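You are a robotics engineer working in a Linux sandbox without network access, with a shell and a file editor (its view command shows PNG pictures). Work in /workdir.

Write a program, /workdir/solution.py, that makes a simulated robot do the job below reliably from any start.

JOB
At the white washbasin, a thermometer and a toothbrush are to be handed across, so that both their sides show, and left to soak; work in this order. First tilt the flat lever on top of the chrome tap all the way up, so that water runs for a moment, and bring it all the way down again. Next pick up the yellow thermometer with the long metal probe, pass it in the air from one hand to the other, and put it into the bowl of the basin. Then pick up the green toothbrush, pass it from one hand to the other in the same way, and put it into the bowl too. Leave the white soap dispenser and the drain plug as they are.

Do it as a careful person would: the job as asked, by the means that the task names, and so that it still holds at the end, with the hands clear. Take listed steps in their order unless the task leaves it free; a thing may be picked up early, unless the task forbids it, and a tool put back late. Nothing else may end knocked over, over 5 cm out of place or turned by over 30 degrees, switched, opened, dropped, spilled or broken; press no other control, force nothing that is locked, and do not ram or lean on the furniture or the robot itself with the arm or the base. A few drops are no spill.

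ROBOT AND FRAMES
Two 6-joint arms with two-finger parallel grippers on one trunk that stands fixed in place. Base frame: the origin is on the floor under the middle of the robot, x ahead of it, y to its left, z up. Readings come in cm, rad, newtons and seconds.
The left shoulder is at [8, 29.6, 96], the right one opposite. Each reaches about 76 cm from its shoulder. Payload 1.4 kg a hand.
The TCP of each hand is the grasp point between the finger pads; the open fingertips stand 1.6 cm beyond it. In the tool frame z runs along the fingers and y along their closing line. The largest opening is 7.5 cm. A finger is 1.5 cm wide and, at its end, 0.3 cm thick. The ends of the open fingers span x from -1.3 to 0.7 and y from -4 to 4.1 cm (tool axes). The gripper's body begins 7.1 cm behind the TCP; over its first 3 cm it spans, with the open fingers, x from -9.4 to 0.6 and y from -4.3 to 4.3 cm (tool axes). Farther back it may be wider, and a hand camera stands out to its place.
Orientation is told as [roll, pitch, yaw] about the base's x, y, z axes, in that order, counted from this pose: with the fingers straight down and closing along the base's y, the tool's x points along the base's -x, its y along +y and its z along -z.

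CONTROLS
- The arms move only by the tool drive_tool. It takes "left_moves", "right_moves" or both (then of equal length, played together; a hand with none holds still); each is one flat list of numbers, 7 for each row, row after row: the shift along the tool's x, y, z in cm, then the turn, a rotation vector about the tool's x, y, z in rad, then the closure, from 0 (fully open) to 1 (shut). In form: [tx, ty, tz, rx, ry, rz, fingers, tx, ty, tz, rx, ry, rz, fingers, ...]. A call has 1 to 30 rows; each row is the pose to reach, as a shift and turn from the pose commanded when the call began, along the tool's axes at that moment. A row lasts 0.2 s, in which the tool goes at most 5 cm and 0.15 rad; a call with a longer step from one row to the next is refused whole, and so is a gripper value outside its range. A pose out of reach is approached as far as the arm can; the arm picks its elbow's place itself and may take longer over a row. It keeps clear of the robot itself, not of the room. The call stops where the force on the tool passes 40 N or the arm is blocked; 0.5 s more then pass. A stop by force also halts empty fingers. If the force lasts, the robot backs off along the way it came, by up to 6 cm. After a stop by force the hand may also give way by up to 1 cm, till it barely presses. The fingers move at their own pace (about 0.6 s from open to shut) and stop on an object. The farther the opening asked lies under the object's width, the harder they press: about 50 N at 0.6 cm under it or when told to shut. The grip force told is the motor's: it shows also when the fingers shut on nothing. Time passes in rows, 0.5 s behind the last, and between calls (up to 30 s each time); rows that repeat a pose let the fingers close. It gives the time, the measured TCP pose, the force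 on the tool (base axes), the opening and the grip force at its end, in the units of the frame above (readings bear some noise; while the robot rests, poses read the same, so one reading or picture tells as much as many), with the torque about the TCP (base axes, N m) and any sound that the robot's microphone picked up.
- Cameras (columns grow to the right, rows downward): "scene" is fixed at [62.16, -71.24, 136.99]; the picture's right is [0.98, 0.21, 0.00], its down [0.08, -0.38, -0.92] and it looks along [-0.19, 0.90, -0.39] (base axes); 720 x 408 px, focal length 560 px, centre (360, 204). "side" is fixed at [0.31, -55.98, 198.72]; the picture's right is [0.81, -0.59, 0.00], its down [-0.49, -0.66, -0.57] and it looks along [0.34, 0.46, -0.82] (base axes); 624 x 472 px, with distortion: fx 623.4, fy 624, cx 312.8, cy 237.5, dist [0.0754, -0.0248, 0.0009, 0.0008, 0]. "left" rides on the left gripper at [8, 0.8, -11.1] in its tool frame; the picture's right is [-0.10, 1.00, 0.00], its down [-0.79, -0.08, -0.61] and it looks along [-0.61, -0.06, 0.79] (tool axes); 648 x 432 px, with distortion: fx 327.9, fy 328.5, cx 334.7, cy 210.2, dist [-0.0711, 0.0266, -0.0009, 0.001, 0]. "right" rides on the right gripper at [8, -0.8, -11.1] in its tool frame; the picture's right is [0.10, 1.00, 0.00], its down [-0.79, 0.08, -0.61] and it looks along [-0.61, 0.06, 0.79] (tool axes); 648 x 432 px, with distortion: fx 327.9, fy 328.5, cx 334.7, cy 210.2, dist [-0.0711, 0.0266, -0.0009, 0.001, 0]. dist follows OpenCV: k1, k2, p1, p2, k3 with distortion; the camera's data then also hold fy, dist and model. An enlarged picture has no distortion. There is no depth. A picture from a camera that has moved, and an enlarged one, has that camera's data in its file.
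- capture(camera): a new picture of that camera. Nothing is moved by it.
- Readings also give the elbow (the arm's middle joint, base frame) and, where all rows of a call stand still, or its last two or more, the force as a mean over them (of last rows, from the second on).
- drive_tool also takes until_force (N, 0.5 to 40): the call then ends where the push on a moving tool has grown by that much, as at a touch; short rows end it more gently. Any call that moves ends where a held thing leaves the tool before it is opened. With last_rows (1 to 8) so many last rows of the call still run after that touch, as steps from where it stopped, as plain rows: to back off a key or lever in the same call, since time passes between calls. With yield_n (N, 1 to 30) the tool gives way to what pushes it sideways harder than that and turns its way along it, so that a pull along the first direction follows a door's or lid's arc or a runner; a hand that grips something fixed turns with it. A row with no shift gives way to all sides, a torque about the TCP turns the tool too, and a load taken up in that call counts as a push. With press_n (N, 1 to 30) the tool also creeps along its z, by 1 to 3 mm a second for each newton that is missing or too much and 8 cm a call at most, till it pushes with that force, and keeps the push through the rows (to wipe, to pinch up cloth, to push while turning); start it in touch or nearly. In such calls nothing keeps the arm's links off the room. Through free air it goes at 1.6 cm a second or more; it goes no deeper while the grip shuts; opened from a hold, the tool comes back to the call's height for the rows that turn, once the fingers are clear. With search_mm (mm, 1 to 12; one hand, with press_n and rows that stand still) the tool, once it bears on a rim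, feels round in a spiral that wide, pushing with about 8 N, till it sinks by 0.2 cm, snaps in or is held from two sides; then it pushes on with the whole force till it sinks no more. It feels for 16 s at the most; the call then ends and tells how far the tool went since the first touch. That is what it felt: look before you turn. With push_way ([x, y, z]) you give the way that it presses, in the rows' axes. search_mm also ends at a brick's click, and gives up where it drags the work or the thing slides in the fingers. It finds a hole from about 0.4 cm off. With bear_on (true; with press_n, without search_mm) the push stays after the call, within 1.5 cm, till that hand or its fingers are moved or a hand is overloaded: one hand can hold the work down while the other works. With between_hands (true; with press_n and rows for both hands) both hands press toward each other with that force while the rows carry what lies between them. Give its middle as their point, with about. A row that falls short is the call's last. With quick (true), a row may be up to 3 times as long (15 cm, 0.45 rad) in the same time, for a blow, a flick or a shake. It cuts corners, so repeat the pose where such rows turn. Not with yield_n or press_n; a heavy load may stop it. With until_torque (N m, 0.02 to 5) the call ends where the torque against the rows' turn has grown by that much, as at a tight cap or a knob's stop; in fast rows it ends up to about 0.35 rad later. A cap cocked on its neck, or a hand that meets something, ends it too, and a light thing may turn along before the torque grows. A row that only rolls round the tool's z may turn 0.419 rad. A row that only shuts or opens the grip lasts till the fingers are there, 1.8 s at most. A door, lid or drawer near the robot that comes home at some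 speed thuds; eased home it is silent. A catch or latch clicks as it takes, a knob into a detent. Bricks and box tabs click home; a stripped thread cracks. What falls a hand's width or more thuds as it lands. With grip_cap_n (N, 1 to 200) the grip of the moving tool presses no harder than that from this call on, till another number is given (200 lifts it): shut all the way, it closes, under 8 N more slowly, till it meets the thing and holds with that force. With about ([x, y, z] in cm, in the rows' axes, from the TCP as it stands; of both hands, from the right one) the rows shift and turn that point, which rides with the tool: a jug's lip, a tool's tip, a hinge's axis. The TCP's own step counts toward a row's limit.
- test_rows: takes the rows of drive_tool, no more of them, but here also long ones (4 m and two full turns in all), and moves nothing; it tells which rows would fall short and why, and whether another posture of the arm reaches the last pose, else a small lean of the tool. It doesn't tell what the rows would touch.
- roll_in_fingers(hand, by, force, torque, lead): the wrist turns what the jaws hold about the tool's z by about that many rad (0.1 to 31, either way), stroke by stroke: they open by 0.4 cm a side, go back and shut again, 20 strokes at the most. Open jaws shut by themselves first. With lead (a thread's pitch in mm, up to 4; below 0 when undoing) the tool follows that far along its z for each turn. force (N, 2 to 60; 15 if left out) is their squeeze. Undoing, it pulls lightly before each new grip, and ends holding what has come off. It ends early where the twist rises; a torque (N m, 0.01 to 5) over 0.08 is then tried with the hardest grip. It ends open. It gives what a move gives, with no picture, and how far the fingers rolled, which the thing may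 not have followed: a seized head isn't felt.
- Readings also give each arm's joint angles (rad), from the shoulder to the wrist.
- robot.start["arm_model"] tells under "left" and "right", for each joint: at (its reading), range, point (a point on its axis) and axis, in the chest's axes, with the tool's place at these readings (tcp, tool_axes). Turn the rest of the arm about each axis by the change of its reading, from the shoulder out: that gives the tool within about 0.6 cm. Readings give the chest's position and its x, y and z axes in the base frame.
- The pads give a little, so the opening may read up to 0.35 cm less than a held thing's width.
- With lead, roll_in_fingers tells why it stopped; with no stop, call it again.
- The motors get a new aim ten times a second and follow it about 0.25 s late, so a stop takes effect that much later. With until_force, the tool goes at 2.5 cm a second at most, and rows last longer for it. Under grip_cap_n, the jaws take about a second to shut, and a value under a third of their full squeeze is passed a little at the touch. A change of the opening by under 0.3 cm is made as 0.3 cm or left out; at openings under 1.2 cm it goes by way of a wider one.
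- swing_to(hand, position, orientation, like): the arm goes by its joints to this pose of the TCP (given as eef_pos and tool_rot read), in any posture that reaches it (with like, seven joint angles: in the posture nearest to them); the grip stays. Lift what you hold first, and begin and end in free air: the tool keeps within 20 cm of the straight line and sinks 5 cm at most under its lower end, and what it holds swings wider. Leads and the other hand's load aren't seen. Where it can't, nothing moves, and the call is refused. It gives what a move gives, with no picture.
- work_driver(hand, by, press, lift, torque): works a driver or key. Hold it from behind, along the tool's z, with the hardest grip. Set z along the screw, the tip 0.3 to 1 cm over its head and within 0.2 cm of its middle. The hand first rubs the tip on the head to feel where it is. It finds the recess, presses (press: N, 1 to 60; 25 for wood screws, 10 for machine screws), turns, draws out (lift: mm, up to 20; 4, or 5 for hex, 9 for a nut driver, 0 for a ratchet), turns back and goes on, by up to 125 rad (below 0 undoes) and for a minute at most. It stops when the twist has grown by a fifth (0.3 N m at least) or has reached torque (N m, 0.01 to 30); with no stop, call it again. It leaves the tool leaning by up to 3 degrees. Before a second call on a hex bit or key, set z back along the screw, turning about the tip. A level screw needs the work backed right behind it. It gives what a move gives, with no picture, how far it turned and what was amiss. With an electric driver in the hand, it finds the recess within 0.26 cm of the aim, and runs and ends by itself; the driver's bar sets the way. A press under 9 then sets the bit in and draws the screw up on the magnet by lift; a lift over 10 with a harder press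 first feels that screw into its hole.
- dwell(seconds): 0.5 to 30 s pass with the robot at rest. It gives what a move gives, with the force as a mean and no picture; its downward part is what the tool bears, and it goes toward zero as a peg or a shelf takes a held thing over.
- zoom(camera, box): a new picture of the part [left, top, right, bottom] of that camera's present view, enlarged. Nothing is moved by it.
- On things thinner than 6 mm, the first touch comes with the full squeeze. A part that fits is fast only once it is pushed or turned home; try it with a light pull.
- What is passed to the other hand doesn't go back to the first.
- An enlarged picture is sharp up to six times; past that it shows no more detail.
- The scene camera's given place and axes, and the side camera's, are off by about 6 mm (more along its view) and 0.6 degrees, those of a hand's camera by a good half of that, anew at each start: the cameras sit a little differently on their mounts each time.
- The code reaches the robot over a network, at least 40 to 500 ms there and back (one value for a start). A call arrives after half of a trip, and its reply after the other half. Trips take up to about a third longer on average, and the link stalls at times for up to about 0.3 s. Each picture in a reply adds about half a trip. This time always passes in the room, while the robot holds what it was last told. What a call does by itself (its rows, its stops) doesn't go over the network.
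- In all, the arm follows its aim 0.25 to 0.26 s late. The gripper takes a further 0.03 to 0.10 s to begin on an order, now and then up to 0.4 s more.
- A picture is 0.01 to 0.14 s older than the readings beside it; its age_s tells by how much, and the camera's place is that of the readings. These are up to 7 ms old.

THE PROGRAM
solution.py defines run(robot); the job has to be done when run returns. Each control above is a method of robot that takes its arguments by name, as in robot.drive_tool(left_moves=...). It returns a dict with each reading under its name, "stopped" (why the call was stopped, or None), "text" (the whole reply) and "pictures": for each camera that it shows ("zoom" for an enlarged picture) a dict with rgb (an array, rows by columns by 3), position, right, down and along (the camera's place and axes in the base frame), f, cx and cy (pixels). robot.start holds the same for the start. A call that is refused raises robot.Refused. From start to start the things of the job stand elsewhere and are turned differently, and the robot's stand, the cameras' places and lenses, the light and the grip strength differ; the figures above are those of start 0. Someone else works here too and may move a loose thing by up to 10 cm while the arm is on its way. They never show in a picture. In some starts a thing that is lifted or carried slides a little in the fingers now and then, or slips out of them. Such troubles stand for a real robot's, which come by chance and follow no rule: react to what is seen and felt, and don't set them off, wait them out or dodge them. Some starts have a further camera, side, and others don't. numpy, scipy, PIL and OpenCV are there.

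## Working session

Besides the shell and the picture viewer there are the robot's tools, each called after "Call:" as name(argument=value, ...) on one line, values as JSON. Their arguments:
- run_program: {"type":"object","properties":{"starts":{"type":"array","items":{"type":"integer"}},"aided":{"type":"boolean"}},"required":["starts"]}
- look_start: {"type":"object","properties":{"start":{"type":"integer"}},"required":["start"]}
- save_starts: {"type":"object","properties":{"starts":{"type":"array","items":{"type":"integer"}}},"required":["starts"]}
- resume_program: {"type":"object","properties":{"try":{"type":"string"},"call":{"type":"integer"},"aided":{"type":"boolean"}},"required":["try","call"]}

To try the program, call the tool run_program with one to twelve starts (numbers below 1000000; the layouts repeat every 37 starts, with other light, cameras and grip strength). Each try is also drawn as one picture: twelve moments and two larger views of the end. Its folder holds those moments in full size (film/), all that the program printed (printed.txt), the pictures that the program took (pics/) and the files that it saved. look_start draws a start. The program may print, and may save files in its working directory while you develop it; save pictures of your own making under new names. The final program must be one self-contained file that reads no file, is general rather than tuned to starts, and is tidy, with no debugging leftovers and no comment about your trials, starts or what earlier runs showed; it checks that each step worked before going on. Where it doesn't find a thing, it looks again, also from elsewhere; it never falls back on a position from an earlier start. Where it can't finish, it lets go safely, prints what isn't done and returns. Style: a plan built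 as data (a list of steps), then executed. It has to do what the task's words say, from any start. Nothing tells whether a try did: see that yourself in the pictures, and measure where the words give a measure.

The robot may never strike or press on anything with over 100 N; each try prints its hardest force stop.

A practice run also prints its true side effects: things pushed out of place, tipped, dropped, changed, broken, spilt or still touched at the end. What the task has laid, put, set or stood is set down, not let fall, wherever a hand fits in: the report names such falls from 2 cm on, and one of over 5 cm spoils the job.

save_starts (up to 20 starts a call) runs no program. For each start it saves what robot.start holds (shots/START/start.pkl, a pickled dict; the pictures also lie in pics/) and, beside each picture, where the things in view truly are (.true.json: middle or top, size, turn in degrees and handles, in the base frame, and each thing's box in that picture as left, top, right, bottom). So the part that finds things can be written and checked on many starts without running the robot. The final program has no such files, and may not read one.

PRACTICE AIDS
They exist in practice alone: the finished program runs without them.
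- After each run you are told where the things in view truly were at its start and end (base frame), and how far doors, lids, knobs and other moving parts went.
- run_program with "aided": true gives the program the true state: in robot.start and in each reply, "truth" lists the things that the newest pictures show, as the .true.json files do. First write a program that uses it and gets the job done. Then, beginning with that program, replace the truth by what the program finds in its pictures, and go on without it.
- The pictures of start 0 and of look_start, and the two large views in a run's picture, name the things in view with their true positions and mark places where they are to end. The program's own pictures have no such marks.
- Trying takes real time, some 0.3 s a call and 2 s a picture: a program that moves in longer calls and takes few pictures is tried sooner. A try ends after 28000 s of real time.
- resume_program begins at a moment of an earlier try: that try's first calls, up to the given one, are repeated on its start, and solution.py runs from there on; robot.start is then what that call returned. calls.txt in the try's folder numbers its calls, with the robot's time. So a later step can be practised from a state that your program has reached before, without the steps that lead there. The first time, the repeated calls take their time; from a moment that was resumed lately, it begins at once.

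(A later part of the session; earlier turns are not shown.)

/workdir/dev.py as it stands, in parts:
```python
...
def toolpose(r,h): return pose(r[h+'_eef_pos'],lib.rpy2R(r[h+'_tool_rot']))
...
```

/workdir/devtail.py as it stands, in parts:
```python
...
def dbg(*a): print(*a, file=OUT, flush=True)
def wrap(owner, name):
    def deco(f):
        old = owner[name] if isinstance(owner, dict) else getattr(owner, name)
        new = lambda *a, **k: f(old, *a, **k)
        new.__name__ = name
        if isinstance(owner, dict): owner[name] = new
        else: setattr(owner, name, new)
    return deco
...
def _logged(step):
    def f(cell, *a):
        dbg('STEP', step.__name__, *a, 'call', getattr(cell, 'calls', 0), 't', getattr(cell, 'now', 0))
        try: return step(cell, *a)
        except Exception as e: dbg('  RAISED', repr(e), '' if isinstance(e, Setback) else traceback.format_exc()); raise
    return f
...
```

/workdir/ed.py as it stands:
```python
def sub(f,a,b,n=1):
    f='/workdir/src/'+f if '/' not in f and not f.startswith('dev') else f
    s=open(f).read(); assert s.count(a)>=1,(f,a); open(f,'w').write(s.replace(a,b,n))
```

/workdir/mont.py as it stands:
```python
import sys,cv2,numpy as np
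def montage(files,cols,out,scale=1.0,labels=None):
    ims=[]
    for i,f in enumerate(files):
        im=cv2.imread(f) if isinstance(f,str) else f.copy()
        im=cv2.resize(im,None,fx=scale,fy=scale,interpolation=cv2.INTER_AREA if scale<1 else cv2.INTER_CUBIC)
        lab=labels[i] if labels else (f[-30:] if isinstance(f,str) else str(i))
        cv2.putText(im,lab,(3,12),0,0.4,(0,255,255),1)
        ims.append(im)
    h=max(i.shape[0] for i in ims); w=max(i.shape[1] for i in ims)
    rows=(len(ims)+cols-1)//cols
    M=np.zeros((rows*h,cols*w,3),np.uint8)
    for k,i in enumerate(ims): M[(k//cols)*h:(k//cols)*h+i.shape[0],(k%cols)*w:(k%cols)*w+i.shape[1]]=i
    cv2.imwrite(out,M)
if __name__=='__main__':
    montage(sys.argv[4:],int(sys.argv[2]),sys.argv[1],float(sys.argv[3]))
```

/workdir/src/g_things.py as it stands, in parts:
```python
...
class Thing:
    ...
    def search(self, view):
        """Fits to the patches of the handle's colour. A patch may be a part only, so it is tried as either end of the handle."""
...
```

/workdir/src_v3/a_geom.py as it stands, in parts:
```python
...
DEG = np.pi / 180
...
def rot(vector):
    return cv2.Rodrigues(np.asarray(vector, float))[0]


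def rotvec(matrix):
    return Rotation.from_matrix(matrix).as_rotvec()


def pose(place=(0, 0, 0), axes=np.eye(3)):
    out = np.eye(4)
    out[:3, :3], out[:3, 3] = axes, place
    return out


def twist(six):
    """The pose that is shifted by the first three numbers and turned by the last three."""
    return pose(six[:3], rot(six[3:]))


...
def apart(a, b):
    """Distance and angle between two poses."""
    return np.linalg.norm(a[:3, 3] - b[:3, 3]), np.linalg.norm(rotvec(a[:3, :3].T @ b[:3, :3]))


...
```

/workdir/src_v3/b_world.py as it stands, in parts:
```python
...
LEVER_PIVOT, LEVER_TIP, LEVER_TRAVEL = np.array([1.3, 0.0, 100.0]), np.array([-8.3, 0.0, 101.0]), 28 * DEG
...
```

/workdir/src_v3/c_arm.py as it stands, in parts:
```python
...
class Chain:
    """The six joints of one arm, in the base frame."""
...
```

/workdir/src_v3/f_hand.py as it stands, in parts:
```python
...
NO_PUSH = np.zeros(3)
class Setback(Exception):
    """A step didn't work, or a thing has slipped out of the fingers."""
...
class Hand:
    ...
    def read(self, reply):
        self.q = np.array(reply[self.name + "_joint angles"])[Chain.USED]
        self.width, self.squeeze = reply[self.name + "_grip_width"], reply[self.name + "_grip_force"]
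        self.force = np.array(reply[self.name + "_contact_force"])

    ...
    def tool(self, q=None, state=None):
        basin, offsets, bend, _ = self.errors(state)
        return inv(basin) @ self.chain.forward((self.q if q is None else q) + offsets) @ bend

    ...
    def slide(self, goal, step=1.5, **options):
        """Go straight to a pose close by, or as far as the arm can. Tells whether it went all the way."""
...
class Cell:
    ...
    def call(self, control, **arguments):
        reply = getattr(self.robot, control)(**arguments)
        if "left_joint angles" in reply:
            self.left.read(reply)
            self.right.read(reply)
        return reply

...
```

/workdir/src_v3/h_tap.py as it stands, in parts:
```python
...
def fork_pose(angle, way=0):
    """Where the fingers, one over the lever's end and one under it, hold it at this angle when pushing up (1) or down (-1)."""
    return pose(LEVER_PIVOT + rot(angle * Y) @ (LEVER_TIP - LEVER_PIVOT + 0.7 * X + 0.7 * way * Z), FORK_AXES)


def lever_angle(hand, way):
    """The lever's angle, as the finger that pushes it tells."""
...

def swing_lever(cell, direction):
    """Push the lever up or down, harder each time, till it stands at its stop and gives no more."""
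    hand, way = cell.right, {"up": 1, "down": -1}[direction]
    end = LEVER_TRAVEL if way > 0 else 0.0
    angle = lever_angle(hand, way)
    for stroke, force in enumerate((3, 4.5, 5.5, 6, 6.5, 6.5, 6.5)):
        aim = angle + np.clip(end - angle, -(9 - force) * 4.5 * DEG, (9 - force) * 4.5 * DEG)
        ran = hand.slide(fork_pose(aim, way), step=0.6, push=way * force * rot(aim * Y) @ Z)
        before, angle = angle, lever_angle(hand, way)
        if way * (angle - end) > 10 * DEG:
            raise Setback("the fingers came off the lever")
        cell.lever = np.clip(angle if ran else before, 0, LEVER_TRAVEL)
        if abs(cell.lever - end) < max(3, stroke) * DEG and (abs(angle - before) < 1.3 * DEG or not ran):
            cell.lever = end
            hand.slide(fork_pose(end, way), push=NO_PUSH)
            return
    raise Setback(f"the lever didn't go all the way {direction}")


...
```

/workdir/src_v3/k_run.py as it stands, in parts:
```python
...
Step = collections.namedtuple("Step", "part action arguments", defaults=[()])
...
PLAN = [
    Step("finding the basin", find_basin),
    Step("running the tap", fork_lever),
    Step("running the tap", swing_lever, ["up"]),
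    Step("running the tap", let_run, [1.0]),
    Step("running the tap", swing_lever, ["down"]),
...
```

View /workdir/runs/014_start139/film.png

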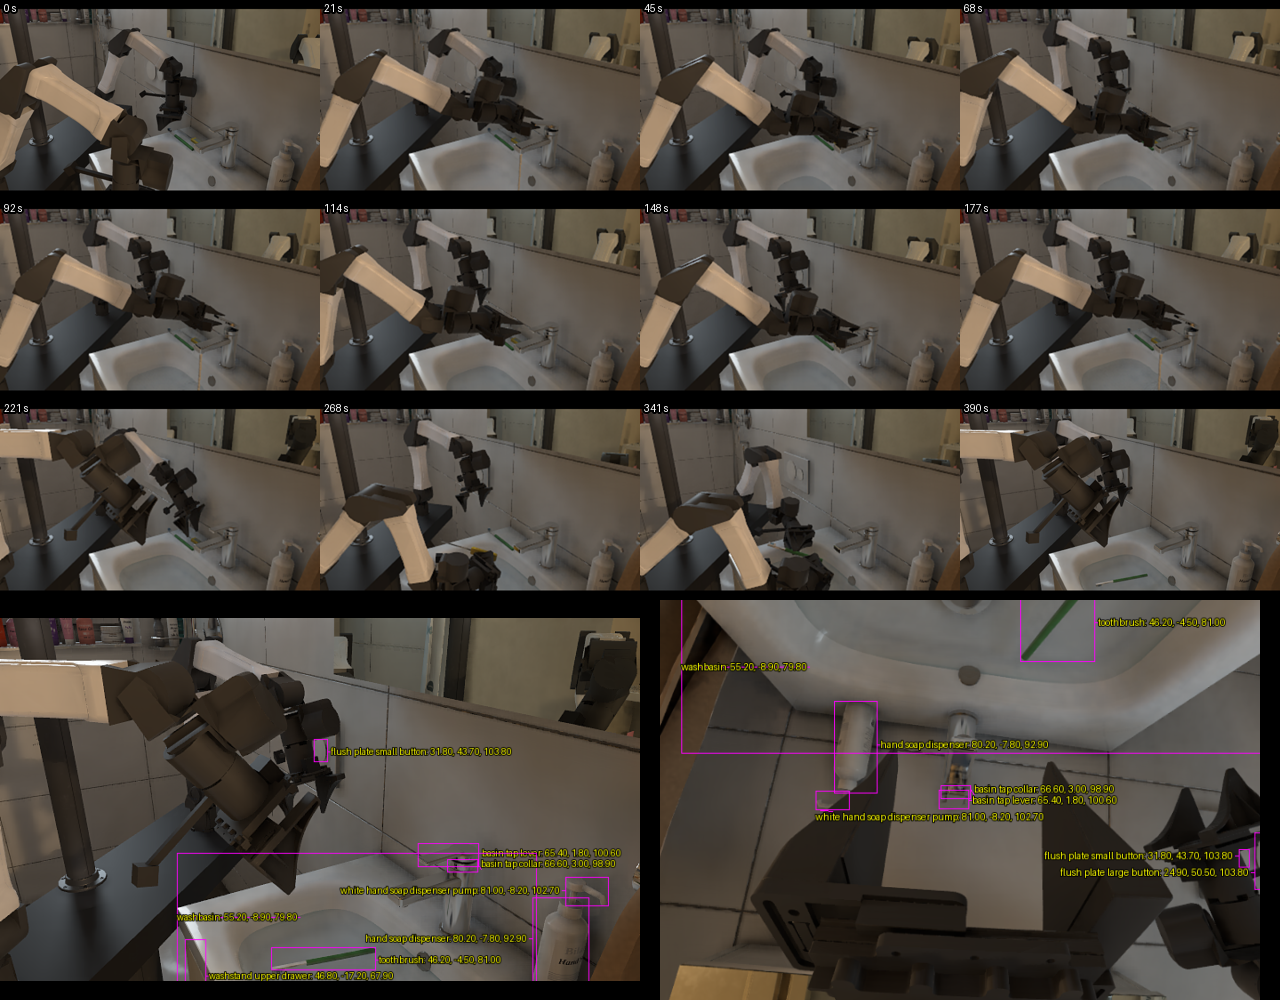

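```bash
cd /workdir && awk '/STEP pick_up thermometer/{exit} 1' runs/014_start139/dbg.txt | cut -c1-150 | sed 's/the arm was blocked.*/BLOCKED/' | head -150; echo; for s in 136 142; do awk '/STEP look_over/{exit} 1' runs/014_start$s/dbg.txt | cut -c1-150 | sed 's/the arm was blocked.*/BLOCKED/' | grep -v spot; done
```

```text
STEP find_basin call 0 t 0
  look 3 right 0123456 54 at [-34.01  -2.54 104.63] step [ 1.61 -2.6   0.4 ] [-3.5  4.4  6.2]
    spot thermometer [ 0.6 15.1 86.3] 90 v0.8 err [ 0.82  0.23 -0.14] yaw -3 tilt 2
    spot toothbrush [-4.2 19.1 86.3] 89 v1.5 err [ 0.64  0.17 -0.36] yaw -1 tilt 0
STEP fork_lever call 3 t 5.0
  look 5 right 123567 52 at [-13.64  -0.52 102.48] step [0.52 0.13 0.72] [-0.5 -2.   0.5]
STEP swing_lever up call 8 t 18.2
  lever -4.5 [-5.1  1.  -0.7]
   ! 9 stopped in row 8 (right hand): BLOCKED
  lever 12.9 [ 0.   0.  -0.1]
   ! 10 stopped in row 8 (right hand): BLOCKED
  lever 20.7 [-0.4  0.1  0.4]
   ! 11 stopped in row 10 (right hand): BLOCKED
  lever 22.8 [ 0.3 -0.6  0.3]
   ! 12 stopped in row 10 (right hand): BLOCKED
  lever 22.6 [-0.9  0.3 -1. ]
   ! 13 stopped in row 11 (right hand): BLOCKED
  lever 22.0 [-0.2  0.1 -0.2]
   ! 14 stopped in row 11 (right hand): BLOCKED
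  lever 21.5 [-0.4 -1.3 -0.3]
   ! 15 stopped in row 11 (right hand): BLOCKED
  lever 20.9 [-1.1  0.8 -1. ]
  RAISED Setback("the lever didn't go all the way up") 
STEP make_safe call 15 t 39.6
  lever 31.3 [-1.1  0.8 -1. ]
  lever 12.9 [1.5 0.4 4.1]
  lever 3.5 [-3.7  1.4  6. ]
  lever -0.5 [ 3.9 -1.3  3.8]
  lever -0.9 [ 1.5 -1.5  3.9]
  grip 24 right 7.5 -> 7.5 0.0 at [-32.81  -0.13 106.25] moved [-0.03 -0.02  0.07] F [-0.2 -0.1 -1.5]
STEP fork_lever call 24 t 60.7
  look 26 right 123567 64 at [-13.88  -0.12 103.7 ] step [ 0.09 -0.04  0.03] [-0.1 -0.1  0. ]
STEP swing_lever up call 29 t 70.5
  lever -3.5 [-4.4  1.1  0.5]
   ! 30 stopped in row 8 (right hand): BLOCKED
  lever 14.3 [ 0.2 -1.1 -0.4]
   ! 31 stopped in row 8 (right hand): BLOCKED
  lever 21.9 [ 0.8  0.3 -1. ]
   ! 32 stopped in row 10 (right hand): BLOCKED
  lever 23.6 [-1.3  0.8 -0.7]
   ! 33 stopped in row 10 (right hand): BLOCKED
  lever 22.4 [-0.5 -0.8 -0.1]
   ! 34 stopped in row 11 (right hand): BLOCKED
  lever 21.8 [-1.8  0.3 -1. ]
   ! 35 stopped in row 11 (right hand): BLOCKED
  lever 21.2 [-1.   0.4 -0.5]
   ! 36 stopped in row 11 (right hand): BLOCKED
  lever 20.9 [-1.4  0.3 -0.6]
  RAISED Setback("the lever didn't go all the way up") 
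STEP make_safe call 36 t 91.8
  lever 31.4 [-1.4  0.3 -0.6]
  lever 12.7 [ 0.7 -0.1  5.1]
  lever 3.6 [-0.5  0.5  5.6]
  lever 0.3 [ 2.6 -0.7  4.2]
  lever -0.1 [ 2.3 -0.3  5. ]
  grip 44 right 7.5 -> 7.5 0.0 at [-32.85  -0.19 106.2 ] moved [-0.07  0.06  0.07] F [ 0.8  0.5 -2.6]
STEP fork_lever call 44 t 109.0
  look 46 right 123567 66 at [-13.89  -0.08 103.76] step [ 0.07  0.03 -0.01] [-0.1 -0.   0. ]
STEP swing_lever up call 48 t 117.8
  lever -2.8 [-5.2  1.5  0.7]
   ! 49 stopped in row 8 (right hand): BLOCKED
  lever 13.6 [-1.5 -0.2 -1.3]
   ! 50 stopped in row 8 (right hand): BLOCKED
  lever 21.2 [-0.8 -0.5 -0.6]
   ! 51 stopped in row 10 (right hand): BLOCKED
  lever 22.7 [ 0.1  0.7 -0.4]
   ! 52 stopped in row 10 (right hand): BLOCKED
  lever 22.3 [-0.3  0.4 -0.6]
   ! 53 stopped in row 11 (right hand): BLOCKED
  lever 21.4 [-0.8 -0.6 -0.6]
   ! 54 stopped in row 11 (right hand): BLOCKED
  lever 20.9 [-0.8 -0.7  1. ]
   ! 55 stopped in row 11 (right hand): BLOCKED
  lever 22.3 [-0.6 -0.5 -0.6]
  RAISED Setback("the lever didn't go all the way up") 
STEP make_safe call 55 t 139.3
  lever 31.9 [-0.6 -0.5 -0.6]
  lever 12.4 [1.  0.6 4.7]
  lever 5.4 [-1.3  0.3  5.7]
  lever 0.5 [ 3.7 -1.8  5.5]
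  lever 0.5 [ 2.7 -1.7  5.4]
  grip 63 right 7.5 -> 7.47 0.1 at [-32.71  -0.09 106.41] moved [0.1  0.03 0.35] F [ 2.6 -1.5  0.2]
STEP fork_lever call 63 t 156.4
  look 65 right 123567 65 at [-13.92   0.22 103.59] step [ 0.04 -0.02  0.01] [ 0. -0.  0.]
STEP swing_lever up call 68 t 165.9
  lever -3.3 [-4.7  1.7  1. ]
   ! 69 stopped in row 8 (right hand): BLOCKED
  lever 13.9 [-0.2  1.2 -1.4]
   ! 70 stopped in row 8 (right hand): BLOCKED
  lever 20.6 [-0.6  0.1  0.3]
   ! 71 stopped in row 10 (right hand): BLOCKED
  lever 22.7 [-1.2  0.1 -1.3]
   ! 72 stopped in row 10 (right hand): BLOCKED
  lever 23.6 [-0.4 -0.4  0.6]
   ! 73 stopped in row 11 (right hand): BLOCKED
  lever 22.9 [-0.8 -0.2 -1.1]
   ! 74 stopped in row 11 (right hand): BLOCKED
  lever 22.5 [ 0.6 -0.1 -0.3]
   ! 75 stopped in row 11 (right hand): BLOCKED
  lever 22.1 [-0.7  0.4  0.1]
STEP let_run 1.0 call 76 t 188.2
STEP swing_lever down call 77 t 189.8
  lever 36.9 [-4.4  1.5 -1.3]
  lever 16.6 [3.5 0.2 3.6]
  lever 5.1 [-1.3  0.8  6.1]
  lever 0.0 [ 1.3 -0.8  4.5]
  lever 0.0 [-0.6  0.5  4.4]
STEP leave_lever call 82 t 198.6
STEP look_over call 83 t 200.6
  grip 85 right 7.5 -> 7.5 0.0 at [-32.89  -0.08 106.24] moved [0. 0. 0.] F [ 1.6  0.2 -1.8]
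  look 86 right 123456 60 at [-32.63   0.28 106.16] step [-0.15  0.36  0.22] [ 0.1  0.5 -0.4]
    spot thermometer [ 0.2 14.9 86.3] 92 v2.3 err [ 0.31  0.08 -0.08] yaw -1 tilt 2
    spot toothbrush [-4.4 18.9 86.2] 89 v2.9 err [ 0.4   0.01 -0.4 ] yaw -1 tilt 0
  look 88 left 235 28 at [-9.17 35.28 95.94] step [ 0.23 -0.22 -0.03] [0.3 0.6 0.2]
    spot toothbrush [-4.2 18.7 86.3] 91 v3.7 err [ 0.44 -0.16 -0.33] yaw 1 tilt 0
  look 90 left 23 21 at [-4.54 22.04 96.33] step [0. 0. 0.] [0. 0. 0.]
    spot thermometer [ 0.4 14.3 86.3] 94 v4.0 err [ 0.33 -0.55 -0.01] yaw 1 tilt 2
    spot toothbrush [-4.3 18.1 86.3] 91 v3.7 err [ 0.35 -0.84 -0.3 ] yaw 1 tilt 0

STEP find_basin call 0 t 0
  look 3 right 12456 39 at [-33.86   2.37 105.53] step [ 0.86  2.44 -0.25] [-2.6  0.5  2.3]
STEP fork_lever call 3 t 4.9
  look 5 right 123567 50 at [-14.03  -0.65 102.41] step [0.7  0.3  0.38] [-0.5 -0.3 -0.9]
STEP swing_lever up call 7 t 15.9
  lever -4.1 [-5.5  1.9  0.5]
  lever 18.1 [-2.3 -0.1 -6.3]
  lever 31.1 [-3.7  0.5 -6. ]
   ! 10 stopped in row 3 (right hand): BLOCKED
  lever 23.7 [-0.1 -0.1 -0.8]
STEP let_run 1.0 call 11 t 22.1
STEP swing_lever down call 12 t 23.7
  lever 37.2 [-0.7 -0.4  0.7]
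  lever 13.6 [ 5.8 -2.3  1.9]
  lever -0.6 [1.7 1.  5.6]
  lever -1.1 [ 2.8 -0.7  4.6]
STEP leave_lever call 16 t 31.3
STEP find_basin call 0 t 0
  look 3 right 012346 49 at [-33.55  -2.18 104.77] step [ 1.27 -2.29  0.54] [-1.5  3.7  3.4]
STEP fork_lever call 3 t 5.2
  look 5 right 123567 52 at [-13.77  -0.52 102.37] step [0.71 0.26 0.63] [-1.  -1.3  0.1]
STEP swing_lever up call 7 t 17.1
  lever -4.0 [-4.9  1.5 -0.6]
   ! 8 stopped in row 8 (right hand): BLOCKED
  lever 9.5 [ 0.4 -0.6 -0.3]
  lever 28.8 [-9.5  2.1 -5.3]
   ! 10 stopped in row 3 (right hand): BLOCKED
  lever 21.4 [-0.7 -1.9 -0.5]
STEP let_run 1.0 call 11 t 25.4
STEP swing_lever down call 12 t 27.1
  lever 36.1 [-4.2  0.7  0.1]
  lever 14.6 [0.5 0.9 4.1]
  lever -0.1 [-0.1  0.1  5.3]
  lever -2.8 [ 2.8 -0.7  3. ]
  lever -3.7 [ 3.5 -0.8  5.1]
STEP leave_lever call 17 t 36.7
```

```bash
cd /workdir && cat t20.py; cat > t48.py <<'E'
"""tap strokes: commanded against measured"""
exec(open('/workdir/dev.py').read())
import sys
for run in sys.argv[3:]:
    LOG,V=pickle.load(open(run+'/dev.pkl','rb')); print(run); cmd=None; prev=None
    for i,(c,a,r,st,_) in enumerate(LOG,1):
        if 'right_eef_pos' not in r: continue
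        T=toolpose(r,'right')
        if cmd is None: cmd=T
        if c=='drive_tool' and 'right_moves' in a:
            rows=np.reshape(a['right_moves'],(-1,7)); P=[cmd@twist(x[:6]) for x in rows]
            k=len(P)
            if r['stopped']: k=int(r['stopped'].split()[3])
            if int(sys.argv[1])<=i<=int(sys.argv[2]):
                tr=[t for t in r.get('truth') or [] if t['name']=='basin tap lever']
                print(i,f'n{len(P)} k{k}',f"t{r['time']:.1f}",'cmd z',np.array([p[2,3] for p in P]).round(1),'meas',T[:3,3],'lag',(P[k-1][:3,3]-T[:3,3]).round(1),(rotvec(P[k-1][:3,:3]@T[:3,:3].T)/DEG).round(),'F',r['right_contact_force'],tr and {k:v for k,v in tr[0].items() if k in('angle','value','at','turned','opening','q')})
            cmd=T if r['stopped'] else P[-1]
print(tr)
E
python3 t48.py 6 20 runs/014_start139; python3 t48.py 7 13 runs/014_start142 runs/014_start128 | cut -c1-250
```

```text
from dev import *
import sys
run=sys.argv[1]; s=int(run.split('start')[1]); h=sys.argv[2]
LOG,V=pickle.load(open(run+'/dev.pkl','rb')); st=pickle.load(open(f'shots/{s%37}/start.pkl','rb')); cmd=toolpose(st,h); B=truebasin(s)[:3,:3]
ch=Chain(st['arm_model'][h],pose(st['chest position'],np.array(st['chest axes']).T))
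for i,(c,a,r,*_) in enumerate(LOG):
    if h+'_moves' in a:
        cmd=cmd@twist(np.array(a[h+'_moves'][-7:-1])); m=toolpose(r,h); q=np.array(r[h+'_joint angles'])[Chain.USED]; qc=ch.inverse(cmd,q,0,0)
        print(i+1,r['time'],len(a[h+'_moves'])//7,'m',m[:3,3]@B,'cmd-m',(cmd[:3,3]-m[:3,3])@B,(rotvec(cmd[:3,:3]@m[:3,:3].T)@B/DEG).round(1),'dq',None if qc is None else ((qc-q)*1000).round(),'F',(np.array(r[h+'_contact_force'])@B).round(1),r['stopped'] or '')
        if r['stopped']: cmd=m
runs/014_start139
6 n3 k3 t15.9 cmd z [113.1 112.8 112.8] meas [ 57.22  -4.15 105.1 ] lag [0.3 0.3 7.7] [ 0.  0. -1.] F [-2.9, -1.9, 0.4] {}
7 n2 k2 t16.8 cmd z [112.8 112.8] meas [ 57.46  -3.99 105.02] lag [0.2 0.3 7.7] [ 0.  0. -0.] F [-3.5, -1.7, 0.3] {}
8 n4 k4 t18.2 cmd z [112.1 111.8 111.5 111.5] meas [ 59.7   -1.54 104.22] lag [0.2 0.2 7.3] [-0.  1. -0.] F [-4.3, -2.9, -0.7] {}
9 n8 k8 t20.9 cmd z [113.6 115.5 117.  118.4 119.5 120.1 120.7 120.7] meas [ 60.56  -0.9  106.8 ] lag [-0.1  0.5 13.9] [ 4. -8.  0.] F [0.0, 0.0, -0.1] {}
10 n8 k8 t23.6 cmd z [108.1 109.3 110.4 111.7 112.6 113.4 113.9 113.9] meas [ 60.87  -0.53 107.89] lag [0.1 0.7 6. ] [  4. -10.   1.] F [-0.3, -0.2, 0.4] {}
11 n10 k10 t26.7 cmd z [109.6 110.7 111.6 112.4 113.3 114.1 115.  115.8 115.8 115.8] meas [ 60.9   -0.49 108.14] lag [-0.1  0.5  7.7] [  5. -13.   1.] F [0.6, -0.2, 0.3] {}
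12 n10 k10 t29.8 cmd z [109.7 110.7 111.6 112.4 113.3 114.1 115.  115.8 116.5 116.5] meas [ 60.89  -0.48 108.11] lag [-0.3  0.7  8.4] [  6. -13.   1.] F [-0.8, -0.4, -1.0] {}
13 n11 k11 t33.1 cmd z [109.7 110.7 111.6 112.4 113.3 114.1 115.  115.8 116.7 117.1 117.1] meas [ 60.92  -0.53 108.03] lag [-0.3  0.6  9.1] [  6. -15.   1.] F [-0.2, -0.1, -0.2] {}
14 n11 k11 t36.4 cmd z [109.6 110.7 111.5 112.4 113.2 114.1 114.9 115.8 116.6 117.  117. ] meas [ 60.94  -0.57 107.99] lag [-0.5  0.9  9.1] [  6. -14.   2.] F [0.6, -1.2, -0.3] {}
15 n11 k11 t39.6 cmd z [109.6 110.7 111.6 112.4 113.3 114.1 115.  115.8 116.7 117.1 117.1] meas [ 60.93  -0.52 107.96] lag [-0.5  0.9  9.1] [  6. -15.   2.] F [-1.3, -0.2, -1.0] {}
16 n8 k8 t41.8 cmd z [106.5 105.1 103.6 102.  100.6 100.1  99.5  99.5] meas [ 60.21  -1.39 105.15] lag [-0.7 -0.6 -5.6] [-3.  9. -1.] F [0.8, 1.3, 4.1] {}
17 n4 k4 t43.2 cmd z [97.9 97.2 96.6 96.6] meas [ 60.21  -1.35 104.03] lag [-1.3 -0.9 -7.4] [-4. 12. -1.] F [-3.6, -1.6, 6.0] {}
18 n3 k3 t44.4 cmd z [96.7 96.5 96.5] meas [ 60.12  -1.37 103.72] lag [-1.6 -1.  -7.2] [-5. 12. -1.] F [3.7, 1.8, 3.8] {}
19 n2 k2 t45.3 cmd z [95.9 95.9] meas [ 60.13  -1.45 103.67] lag [-1.6 -1.1 -7.7] [-5. 14. -1.] F [2.1, 0.0, 3.9] {}
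20 n11 k11 t48.1 cmd z [ 96.6  97.4  98.2  99.   99.8 100.6 101.4 102.2 103.  103.6 103.6] meas [ 60.02  -1.48 104.31] lag [-0.3 -0.3 -0.7] [-0.  2. -1.] F [2.2, 2.0, -1.0] {}
[{'name': 'basin tap lever', 'centre': [65.4, 1.8, 100.6], 'handles': [[61.8, -1.8, 101.0]], 'moves': 'turns', 'axis': [-0.71, 0.71, 0.0], 'pivot': [67.5, 3.8, 100.0], 'now': -0.0, 'shut_open': [0.0, 28.0]}]
runs/014_start142
7 n4 k4 t17.1 cmd z [111.9 111.4 110.9 110.9] meas [ 59.73  -2.   103.74] lag [0.1 0.1 7.2] [-0.  1. -0.] F [-4.5, -2.4, -0.6] {}
8 n8 k8 t20.0 cmd z [112.9 114.8 116.4 117.8 118.9 119.5 120.  120. ] meas [ 60.36  -1.53 105.88] lag [ 0.2  1.  14.2] [  4. -10.   1.] F [0.7, -0.1, -0.3] {}
9 n8 k8 t22.4 cmd z [107.2 108.4 109.8 111.1 112.5 113.3 113.9 113.9] meas [ 60.91  -0.83 108.45] lag [0.2 0.8 5.4] [ 4. -9.  1.] F [-8.1, -5.3, -5.3] {}
10 n3 k3 t24.2 cmd z [114.4 114.9 114.9] meas [ 60.88  -1.01 107.65] lag [0.2 0.8 7.3] [  5. -12.   1.] F [0.9, -1.8, -0.5] {}
11 n2 k2 t25.4 cmd z [108.4 108.4] meas [ 60.92  -0.77 108.18] lag [0.2 0.5 0.2] [ 0. -1.  1.] F [-3.5, -3.1, -0.5] {}
13 n8 k8 t29.4 cmd z [106.5 105.1 103.7 102.2 100.9 100.4  99.9  99.9] meas [ 60.12  -1.61 105.07] lag [-0.6 -0.7 -5.2] [-3.  8. -0.] F [-0.3, 1.0, 4.1] {}
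runs/014_start128
7 n4 k4 t17.4 cmd z [109.6 109.3 109.  109. ] meas [ 61.06  -2.34 101.66] lag [0.1 0.1 7.3] [ 0.  1. -0.] F [-4.8, -3.2, -0.5] {}
8 n8 k8 t19.8 cmd z [111.1 113.  114.4 115.8 116.9 117.5 118.  118. ] meas [ 61.95  -1.52 105.21] lag [-0.   0.4 12.8] [ 3. -6.  1.] F [-1.2, -2.4, -5.9] {}
9 n4 k4 t21.5 cmd z [118.8 119.4 119.3 119.3] meas [ 62.26  -1.07 106.67] lag [ 0.2  0.8 12.7] [ 3. -7.  1.] F [-7.3, -5.2, -4.8] {}
10 n3 k3 t22.9 cmd z [119.9 120.6 120.6] meas [ 62.24  -1.07 106.75] lag [ 0.1  1.  13.9] [ 4. -9.  2.] F [-6.5, -5.4, -5.5] {}
11 n10 k10 t25.7 cmd z [119.5 118.7 117.8 117.  116.1 115.3 114.5 113.7 113.6 113.6] meas [ 62.16  -0.94 106.32] lag [0.1 0.1 7.3] [0. 1. 0.] F [-3.0, -2.4, 0.1] {}
13 n8 k8 t29.9 cmd z [112.4 111.4 110.3 109.1 107.7 107.1 106.4 106.4] meas [ 61.16  -2.09 102.53] lag [-0.7 -0.8  3.9] [-3.  7. -0.] F [5.6, 3.2, 2.9] {}
[{'name': 'basin tap lever', 'centre': [65.5, 1.9, 101.1], 'handles': [[62.0, -1.6, 102.4]], 'moves': 'turns', 'axis': [-0.71, 0.71, 0.0], 'pivot': [67.5, 3.8, 100.0], 'now': 9.8, 'shut_open': [0.0, 28.0]}]
```

```bash
cd /workdir && cat > t49.py <<'E'
"""lever strokes over all runs: lag by joint"""
exec(open('/workdir/dev.py').read())
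import sys,re
for run in sys.argv[1:]:
    s=int(run.split('start')[1]); h='right'
    if not os.path.exists(run+'/dev.pkl'): continue
    LOG,V=pickle.load(open(run+'/dev.pkl','rb')); st=pickle.load(open(f'shots/{s%37}/start.pkl','rb')); 
    txt=open(run+'/dbg.txt').read(); m=re.search(r'swing_lever up call (\d+)',txt); m2=re.search(r'let_run 1.0 call (\d+)',txt)
    if not m or not m2: continue
    a0,a1=int(m.group(1)),int(m2.group(1)); angs=re.findall(r'  lever (\S+)',txt)[1:]
    ch=Chain(st['arm_model'][h],pose(st['chest position'],np.array(st['chest axes']).T))
    # command taken as the reading at the start of the swing
    cmd=toolpose(LOG[a0-1][2],h); line=f'{run[5:]:14s}'
    for j,i in enumerate(range(a0,min(a1-1,a0+4))):
        c,a,r,*_=LOG[i]; cmd=cmd@twist(np.array(a[h+'_moves'][-7:-1])); mm=toolpose(r,h); q=np.array(r[h+'_joint angles'])[Chain.USED]
        d=apart(cmd,mm); line+=f" | {angs[j]:>4s} lag{d[0]:4.1f} {d[1]/DEG:4.1f}d Fz{r['right_contact_force'][2]:5.1f}{'B' if r['stopped'] else ' '}"
        if r['stopped']: cmd=mm
    print(line)
E
python3 t49.py runs/01[0-4]_*
```

```text
010_start16    | 17.9 lag 5.8  8.3d Fz -6.0  | 30.8 lag 5.6  9.9d Fz -4.5  | 30.8 lag 6.9 12.2d Fz -5.1 
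010_start24    | 16.0 lag 5.9  9.0d Fz -6.6  | 27.5 lag 5.9 10.2d Fz -4.6  | 28.2 lag 7.2 12.7d Fz -5.7 
010_start6     | 17.5 lag 5.9  8.7d Fz -4.9  | 29.6 lag 6.5 10.4d Fz -6.5  | 30.3 lag 7.2 12.4d Fz -5.8 
011_start37    | 17.6 lag 4.9  7.9d Fz -4.1  | 30.8 lag 5.3  8.9d Fz -5.3  | 31.2 lag 6.5 11.1d Fz -4.4 
011_start39    | 19.0 lag 5.4  8.1d Fz -4.4  | 28.3 lag 5.8  9.6d Fz -5.3  | 31.3 lag 6.7 11.4d Fz -4.7  | 31.3 lag 7.3 12.5d Fz -5.7 
011_start40    | 17.8 lag 5.3  8.2d Fz -4.4  | 30.6 lag 5.3  9.4d Fz -5.4  | 30.6 lag 6.5 11.5d Fz -5.9 
011_start46    | 16.2 lag 5.9  8.7d Fz -5.2  | 28.5 lag 5.9  9.7d Fz -4.6  | 31.0 lag 6.8 11.7d Fz -4.4  | 31.1 lag 7.4 12.7d Fz -5.8 
011_start47    |  7.5 lag 7.3 12.4d Fz -4.8  | 29.4 lag 6.0 10.8d Fz -4.5  | 30.1 lag 6.9 12.6d Fz -2.2 
011_start48    | 17.0 lag 5.5  8.3d Fz -5.2  | 29.3 lag 5.6  9.6d Fz -4.1  | 30.3 lag 6.6 11.8d Fz -5.1 
011_start49    | 17.0 lag 5.6  8.1d Fz -6.3  | 29.7 lag 5.6  9.4d Fz -4.8  | 29.8 lag 6.9 11.7d Fz -3.5 
011_start55    | 17.1 lag 5.6  8.5d Fz -5.2  | 30.5 lag 5.5  9.2d Fz -4.6  | 30.9 lag 6.8 11.7d Fz -4.7 
011_start56    | 18.6 lag 5.7  8.6d Fz -4.6  | 30.0 lag 5.6  9.8d Fz -4.0  | 30.7 lag 6.8 11.9d Fz -5.6 
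011_start60    | 19.2 lag 5.6  8.2d Fz -5.7  | 29.9 lag 5.9  9.9d Fz -4.8  | 30.0 lag 6.7 11.7d Fz -5.7 
011_start64    | 18.4 lag 5.4  7.9d Fz -5.2  | 29.8 lag 5.6  9.3d Fz -4.2  | 31.0 lag 6.8 11.6d Fz -4.9 
011_start72    | 18.2 lag 5.5  7.9d Fz -4.6  | 29.5 lag 5.8  9.5d Fz -4.9  | 30.2 lag 7.0 11.7d Fz -5.7 
012_start101   |  9.1 lag 6.7 10.8d Fz -3.4  | 32.4 lag 5.7  9.8d Fz -2.9  | 32.8 lag 6.4 10.9d Fz -4.5 
012_start16    | 18.0 lag 5.6  8.6d Fz -5.1  | 30.2 lag 5.5  9.6d Fz -5.0  | 30.4 lag 6.7 11.9d Fz -5.0 
012_start50    | 18.3 lag 5.8  9.0d Fz -5.8  | 30.3 lag 5.7 10.0d Fz -5.9  | 30.7 lag 6.9 12.1d Fz -3.6 
012_start51    | 17.5 lag 5.7  8.4d Fz -5.1  | 29.7 lag 6.4 10.2d Fz -6.0  | 30.3 lag 7.4 12.2d Fz -5.8 
012_start52    | 16.6 lag 6.0  8.6d Fz -5.4  | 29.2 lag 6.4 10.3d Fz -6.3  | 29.4 lag 7.1 12.0d Fz -6.5 
012_start56    | 16.5 lag 5.9  8.6d Fz -4.5  | 29.0 lag 5.7 10.0d Fz -3.9  | 29.8 lag 7.2 12.8d Fz -5.0 
012_start61    | 18.1 lag 4.6  7.6d Fz -3.5  | 29.4 lag 5.6  9.4d Fz -5.1  | 30.5 lag 6.8 11.6d Fz -3.0 
012_start64    | 18.4 lag 5.6  8.3d Fz -6.3  | 30.4 lag 5.7  9.5d Fz -3.8  | 30.6 lag 6.9 12.0d Fz -5.1 
012_start93    | 16.1 lag 5.8  8.4d Fz -6.5  | 30.8 lag 5.5  9.5d Fz -4.6  | 29.6 lag 6.8 12.0d Fz -5.5 
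012_start98    | 17.9 lag 5.6  8.4d Fz -5.7  | 30.1 lag 5.6  9.3d Fz -4.5  | 32.2 lag 6.7 11.4d Fz -4.8  | 32.3 lag 7.3 12.4d Fz -1.9 
013_start0     | 16.8 lag 5.7  8.5d Fz -5.5  | 29.5 lag 5.6  9.6d Fz -4.6  | 29.9 lag 6.8 12.2d Fz -3.8 
013_start1     | 17.5 lag 5.2  8.3d Fz -4.5  | 28.8 lag 5.9  9.9d Fz -3.8  | 30.6 lag 7.0 12.0d Fz -5.2  | 30.2 lag 7.4 12.9d Fz -3.3 
013_start12    | 18.9 lag 5.8  8.5d Fz -6.0  | 30.1 lag 5.7  9.4d Fz -4.5  | 31.3 lag 6.9 11.7d Fz -5.4 
013_start4     | 19.0 lag 5.2  8.1d Fz -4.5  | 29.8 lag 5.7  9.7d Fz -4.8  | 29.8 lag 6.9 11.9d Fz -4.4 
013_start5     | 18.4 lag 5.8  8.9d Fz -1.8  | 29.8 lag 6.0  9.8d Fz -5.7  | 30.6 lag 6.8 12.1d Fz -5.9 
013_start56    | 16.7 lag 5.7  8.2d Fz -5.3  | 29.4 lag 5.7  9.7d Fz -4.4  | 30.1 lag 6.9 12.1d Fz -3.6 
013_start6     | 17.3 lag 5.8  8.5d Fz -5.6  | 29.3 lag 6.4 10.6d Fz -5.3  | 29.8 lag 7.2 12.8d Fz -5.7 
013_start64    | 18.4 lag 5.3  8.1d Fz -5.1  | 30.4 lag 5.6  9.7d Fz -4.6  | 31.0 lag 6.6 11.5d Fz -4.2 
013_start7     | 18.9 lag 5.5  8.5d Fz -6.0  | 30.0 lag 5.5  9.6d Fz -5.2  | 30.9 lag 6.7 11.8d Fz -5.4 
013_start8     | 17.5 lag 5.7  8.5d Fz -6.0  | 31.3 lag 5.6  9.6d Fz -4.6  | 31.7 lag 6.7 11.8d Fz -5.4 
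014_start128   | 18.7 lag 5.5  8.4d Fz -5.9  | 31.1 lag 5.4  9.5d Fz -4.8  | 31.0 lag 6.6 11.6d Fz -5.5 
014_start131   | 18.0 lag 5.7  8.3d Fz -5.1  | 31.9 lag 5.9  9.7d Fz -4.7  | 32.1 lag 6.8 11.5d Fz -3.0 
014_start132   |  5.5 lag 7.0 12.1d Fz -4.1  | 26.1 lag 6.1 11.0d Fz -4.2  | 27.2 lag 7.1 12.8d Fz -5.0 
014_start133   | 17.6 lag 5.1  8.4d Fz -5.0  | 28.6 lag 5.8 10.2d Fz -4.0  | 30.4 lag 6.9 12.0d Fz -4.7  | 30.5 lag 7.6 13.1d Fz -6.4 
014_start136   | 18.1 lag 5.9  8.5d Fz -6.3  | 31.1 lag 6.7 10.5d Fz -6.0  | 23.7 lag 8.1 14.0d Fz -0.8B
014_start137   | 17.8 lag 5.8  8.5d Fz -6.9  | 30.0 lag 5.9  9.4d Fz -5.0  | 30.1 lag 6.9 11.7d Fz -5.2 
014_start139   | 12.9 lag 6.6 10.3d Fz -0.1B | 20.7 lag 6.0 10.6d Fz  0.4B | 22.8 lag 7.7 13.6d Fz  0.3B | 22.6 lag 8.4 14.4d Fz -1.0B
014_start140   | 14.5 lag 5.6  8.3d Fz -5.7  | 29.5 lag 5.4  9.3d Fz -5.7  | 30.3 lag 6.6 11.7d Fz -5.3 
014_start142   |  9.5 lag 7.1 12.0d Fz -0.3B | 28.8 lag 5.5  9.7d Fz -5.3  | 21.4 lag 7.3 13.2d Fz -0.5B
014_start143   | 17.1 lag 5.6  8.4d Fz -5.8  | 29.6 lag 6.2 10.0d Fz -6.2  | 30.3 lag 6.9 12.0d Fz -4.9 
014_start144   | 16.8 lag 5.6  8.5d Fz -6.1  | 28.0 lag 5.6  9.9d Fz -5.5  | 28.3 lag 7.1 12.9d Fz -5.7 
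014_start145   | 19.0 lag 5.7  8.7d Fz -5.4  | 29.2 lag 5.6  9.6d Fz -5.5  | 30.3 lag 6.9 11.9d Fz -4.8 
```

```bash
cd /workdir && python3 - <<'E'
from ed import sub
sub('h_tap.py','''def swing_lever(cell, direction):
    """Push the lever up or down, harder each time, till it stands at its stop and gives no more."""
    hand, way = cell.right, {"up": 1, "down": -1}[direction]
    end = LEVER_TRAVEL if way > 0 else 0.0
    angle = lever_angle(hand, way)
    for stroke, force in enumerate((3, 4.5, 5.5, 6, 6.5, 6.5, 6.5)):
        aim = angle + np.clip(end - angle, -(9 - force) * 4.5 * DEG, (9 - force) * 4.5 * DEG)
        ran = hand.slide(fork_pose(aim, way), step=0.6, push=way * force * rot(aim * Y) @ Z)
        before, angle = angle, lever_angle(hand, way)
        if way * (angle - end) > 10 * DEG:
            raise Setback("the fingers came off the lever")
        cell.lever = np.clip(angle if ran else before, 0, LEVER_TRAVEL)
        if abs(cell.lever - end) < max(3, stroke) * DEG and (abs(angle - before) < 1.3 * DEG or not ran):
''','''def push_lever(hand, aim, way, force):
    return hand.slide(fork_pose(aim, way), step=0.6, push=way * force * rot(aim * Y) @ Z)


def swing_lever(cell, direction):
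    """Push the lever up or down, harder each time, till it stands at its stop and gives no more.

    An arm that is stopped as blocked goes slack, so then the finger has to feel for the lever again.
    """
    hand, way = cell.right, {"up": 1, "down": -1}[direction]
    end = LEVER_TRAVEL if way > 0 else 0.0
    angle = lever_angle(hand, way)
    for stroke, force in enumerate((3, 4.5, 5.5, 7, 9, 11, 13)):
        if not push_lever(hand, angle + np.clip(end - angle, -0.45, 0.45), way, force):
            push_lever(hand, lever_angle(hand, way) + way * 6 * DEG, way, 2.5)
        before, angle = angle, lever_angle(hand, way)
        if way * (angle - end) > 10 * DEG:
            raise Setback("the fingers came off the lever")
        cell.lever = np.clip(angle, 0, LEVER_TRAVEL)
        if abs(cell.lever - end) < max(3, stroke) * DEG and way * (angle - before) < 1.3 * DEG:
''')
E
cat > x5.py <<'E'


# ======== development only: the tap alone
@wrap(G, 'push_lever')
def _(old, hand, aim, way, force):
    r = old(hand, aim, way, force); hand.cell.call('capture', camera='scene'); dbg('  push', round(aim / DEG), force, r, 'true', TRUTH.get('basin tap lever', {}).get('now'), hand.tool()[:3, 3]); return r
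def hard(cell):
    for force in (7, 9, 11, 13):
        if not push_lever(cell.right, LEVER_TRAVEL, 1, force): push_lever(cell.right, lever_angle(cell.right, 1) + 6 * DEG, 1, 2.5)
        lever_angle(cell.right, 1)
    cell.right.slide(fork_pose(LEVER_TRAVEL, 1), push=NO_PUSH)
def hard_down(cell):
    for force in (7, 9, 11, 13):
        if not push_lever(cell.right, 0, -1, force): push_lever(cell.right, lever_angle(cell.right, -1) - 6 * DEG, -1, 2.5)
        lever_angle(cell.right, -1)
    cell.right.slide(fork_pose(0, -1), push=NO_PUSH)
PLAN[:] = PLAN[:3] + [Step('x', _logged(hard))] + PLAN[4:5] + [Step('y', _logged(hard_down))] + PLAN[5:6]
E
./build.sh devtail.py x5.py
```

```text
(no output)
```

Call:
run_program(starts=[139,132,142], aided=true)

```text
start 139: the program ran to its end; ended at 87 s after 60 calls; force stops 0; side effects: none; picture: runs/015_start139/film.png
truly, at the start (base frame, cm): basin tap lever middle [65.4, 1.8, 100.6], turned to -0.0 degrees (shut 0.0, open 28.0); bath thermometer middle [52.3, 16.9, 86.4], turned 138.0 degrees; washbasin middle [55.2, -8.9, 79.8], turned 45.0 degrees; toothbrush middle [47.9, 15.0, 86.6], turned 135.0 degrees; toilet roll middle [38.9, 28.3, 67.7], turned 45.0 degrees; washstand upper drawer middle [46.8, -17.2, 67.9], slid to 0.0 (shut 0.0, open 26.0); pop-up plug middle [55.5, -11.0, 77.7], slid to 0.0 (shut 0.0, open 1.4); flush plate small button middle [31.8, 43.7, 103.8], slid to -0.0 (shut 0.0, open 0.3); flush plate large button middle [24.9, 50.5, 103.8], slid to -0.0 (shut 0.0, open 0.3); basin tap collar middle [66.6, 3.0, 98.9], turned to -0.0 degrees (shut -45.0, open 45.0)
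truly, at the end (base frame, cm): basin tap lever middle [65.4, 1.8, 100.6], turned to 0.0 degrees (shut 0.0, open 28.0); bath thermometer middle [52.3, 16.9, 86.4], turned 138.0 degrees; washbasin middle [55.2, -8.9, 79.8], turned 45.0 degrees; toothbrush middle [47.9, 15.0, 86.6], turned 135.0 degrees; basin tap collar middle [66.6, 3.0, 98.9], turned to -0.2 degrees (shut -45.0, open 45.0); toilet roll middle [38.9, 28.3, 67.7], turned 45.0 degrees; bath thermometer button middle [58.2, 11.6, 87.3], slid to -0.0 (shut 0.0, open 0.3); pop-up plug middle [55.5, -11.0, 77.6], slid to 0.02 (shut 0.0, open 1.4); white hand soap dispenser pump middle [81.0, -8.2, 102.7], slid to -0.0 (shut 0.0, open 1.4); hand soap dispenser middle [80.2, -7.8, 92.9], turned 45.0 degrees; flush plate small button middle [31.8, 43.7, 103.8], slid to -0.0 (shut 0.0, open 0.3); flush plate large button middle [24.9, 50.5, 103.8], slid to -0.0 (shut 0.0, open 0.3); washstand upper drawer middle [46.8, -17.2, 67.9], slid to 0.0 (shut 0.0, open 26.0)
truly, parts that move: basin tap lever turns from 0 (shut) to 28 (open) degrees: -0 at the start, -0 to 28 on the way, 0 at the end; washstand upper drawer slides from 0 (shut) to 260 (open) mm: 0 at the start, 0 to 0 on the way, 0 at the end; pop-up plug slides from 0 (shut) to 14 (open) mm: 0 at the start, 0 to 0.2 on the way, 0.2 at the end; flush plate small button slides from 0 (shut) to 3 (open) mm: -0 at the start, -0 to -0 on the way, -0 at the end; flush plate large button slides from 0 (shut) to 3 (open) mm: -0 at the start, -0 to -0 on the way, -0 at the end; basin tap collar turns from -45 (shut) to 45 (open) degrees: -0 at the start, -0.2 to -0 on the way, -0.2 at the end; white hand soap dispenser pump slides from 0 (shut) to 14 (open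) mm: -0 at the start, -0 to -0 on the way, -0 at the end; bath thermometer button slides from 0 (shut) to 3 (open) mm: -0 at the start, -0 to -0 on the way, -0 at the end

start 132: the program ran to its end; ended at 81 s after 57 calls; force stops 0; side effects: none; picture: runs/015_start132/film.png
truly, at the start (base frame, cm): basin tap lever middle [68.9, -1.8, 100.6], turned to -0.0 degrees (shut 0.0, open 28.0); bath thermometer middle [60.9, 9.8, 86.3], turned 135.0 degrees; washbasin middle [58.8, -12.4, 79.8], turned 45.0 degrees; toothbrush middle [57.5, 5.4, 86.6], turned 135.0 degrees; toilet roll middle [42.4, 24.7, 67.7], turned 45.0 degrees; flush plate small button middle [35.3, 40.1, 103.8], slid to -0.0 (shut 0.0, open 0.3); washstand upper drawer middle [50.3, -20.8, 67.9], slid to 0.0 (shut 0.0, open 26.0); pop-up plug middle [59.0, -14.5, 77.7], slid to 0.0 (shut 0.0, open 1.4); flush plate large button middle [28.5, 47.0, 103.8], slid to -0.0 (shut 0.0, open 0.3); bath thermometer button middle [66.6, 4.1, 87.3], slid to -0.0 (shut 0.0, open 0.3); basin tap collar middle [70.1, -0.6, 98.9], turned to -0.0 degrees (shut -45.0, open 45.0)
truly, at the end (base frame, cm): basin tap lever middle [68.9, -1.8, 100.6], turned to 0.0 degrees (shut 0.0, open 28.0); bath thermometer middle [60.9, 9.8, 86.3], turned 135.0 degrees; washbasin middle [58.8, -12.4, 79.8], turned 45.0 degrees; toothbrush middle [57.5, 5.4, 86.6], turned 135.0 degrees; basin tap collar middle [70.1, -0.6, 98.9], turned to 0.1 degrees (shut -45.0, open 45.0); toilet roll middle [42.4, 24.7, 67.7], turned 45.0 degrees; bath thermometer button middle [66.6, 4.1, 87.3], slid to -0.0 (shut 0.0, open 0.3); flush plate small button middle [35.3, 40.1, 103.8], slid to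 -0.0 (shut 0.0, open 0.3); pop-up plug middle [59.0, -14.5, 77.6], slid to 0.01 (shut 0.0, open 1.4); flush plate large button middle [28.5, 47.0, 103.8], slid to -0.0 (shut 0.0, open 0.3); hand soap dispenser middle [89.8, -17.6, 92.9], turned 45.0 degrees; washstand upper drawer middle [50.3, -20.8, 67.9], slid to 0.0 (shut 0.0, open 26.0)
truly, parts that move: basin tap lever turns from 0 (shut) to 28 (open) degrees: -0 at the start, -0 to 28 on the way, 0 at the end; flush plate small button slides from 0 (shut) to 3 (open) mm: -0 at the start, -0 to -0 on the way, -0 at the end; washstand upper drawer slides from 0 (shut) to 260 (open) mm: 0 at the start, 0 to 0 on the way, 0 at the end; pop-up plug slides from 0 (shut) to 14 (open) mm: 0 at the start, 0 to 0.1 on the way, 0.1 at the end; flush plate large button slides from 0 (shut) to 3 (open) mm: -0 at the start, -0 to -0 on the way, -0 at the end; bath thermometer button slides from 0 (shut) to 3 (open) mm: -0 at the start, -0 to -0 on the way, -0 at the end; basin tap collar turns from -45 (shut) to 45 (open) degrees: -0 at the start, -0.2 to 0.2 on the way, 0.1 at the end; white hand soap dispenser pump slides from 0 (shut) to 14 (open) mm: -0 at the start, -0 to -0 on the way, -0 at the end

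start 142: the program ran to its end; ended at 105 s after 65 calls; force stops 0; side effects: none; picture: runs/015_start142/film.png
truly, at the start (base frame, cm): basin tap lever middle [65.4, 1.8, 100.6], turned to -0.0 degrees (shut 0.0, open 28.0); bath thermometer middle [53.2, 16.5, 86.4], turned 141.0 degrees; washbasin middle [55.2, -8.9, 79.8], turned 45.0 degrees; toothbrush middle [52.1, 10.8, 86.6], turned 135.0 degrees; toilet roll middle [38.9, 28.3, 67.7], turned 45.0 degrees; bath thermometer button middle [59.5, 11.5, 87.3], slid to -0.0 (shut 0.0, open 0.3); washstand upper drawer middle [46.8, -17.2, 67.9], slid to 0.0 (shut 0.0, open 26.0); pop-up plug middle [55.5, -11.0, 77.7], slid to 0.0 (shut 0.0, open 1.4); flush plate small button middle [31.8, 43.7, 103.8], slid to -0.0 (shut 0.0, open 0.3); flush plate large button middle [24.9, 50.5, 103.8], slid to -0.0 (shut 0.0, open 0.3); basin tap collar middle [66.6, 3.0, 98.9], turned to -0.0 degrees (shut -45.0, open 45.0)
truly, at the end (base frame, cm): basin tap lever middle [65.4, 1.8, 100.6], turned to 0.0 degrees (shut 0.0, open 28.0); bath thermometer middle [53.2, 16.5, 86.4], turned 141.0 degrees; washbasin middle [55.2, -8.9, 79.8], turned 45.0 degrees; toothbrush middle [52.1, 10.8, 86.6], turned 135.0 degrees; basin tap collar middle [66.6, 3.0, 98.9], turned to 0.1 degrees (shut -45.0, open 45.0); toilet roll middle [38.9, 28.3, 67.7], turned 45.0 degrees; bath thermometer button middle [59.5, 11.5, 87.3], slid to -0.0 (shut 0.0, open 0.3); pop-up plug middle [55.5, -11.0, 77.6], slid to 0.02 (shut 0.0, open 1.4); flush plate small button middle [31.8, 43.7, 103.8], slid to -0.0 (shut 0.0, open 0.3); white hand soap dispenser pump middle [85.2, -12.5, 102.7], slid to -0.0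 (shut 0.0, open 1.4); hand soap dispenser middle [84.4, -12.0, 92.9], turned 45.0 degrees; flush plate large button middle [24.9, 50.5, 103.8], slid to -0.0 (shut 0.0, open 0.3); washstand upper drawer middle [46.8, -17.2, 67.9], slid to 0.0 (shut 0.0, open 26.0)
truly, parts that move: basin tap lever turns from 0 (shut) to 28 (open) degrees: -0 at the start, -0 to 28 on the way, 0 at the end; bath thermometer button slides from 0 (shut) to 3 (open) mm: -0 at the start, -0 to -0 on the way, -0 at the end; washstand upper drawer slides from 0 (shut) to 260 (open) mm: 0 at the start, 0 to 0 on the way, 0 at the end; pop-up plug slides from 0 (shut) to 14 (open) mm: 0 at the start, 0 to 0.2 on the way, 0.2 at the end; flush plate small button slides from 0 (shut) to 3 (open) mm: -0 at the start, -0 to -0 on the way, -0 at the end; flush plate large button slides from 0 (shut) to 3 (open) mm: -0 at the start, -0 to -0 on the way, -0 at the end; basin tap collar turns from -45 (shut) to 45 (open) degrees: -0 at the start, -0 to 0.2 on the way, 0.1 at the end; white hand soap dispenser pump slides from 0 (shut) to 14 (open) mm: -0 at the start, -0 to -0 on the way, -0 at the end
```

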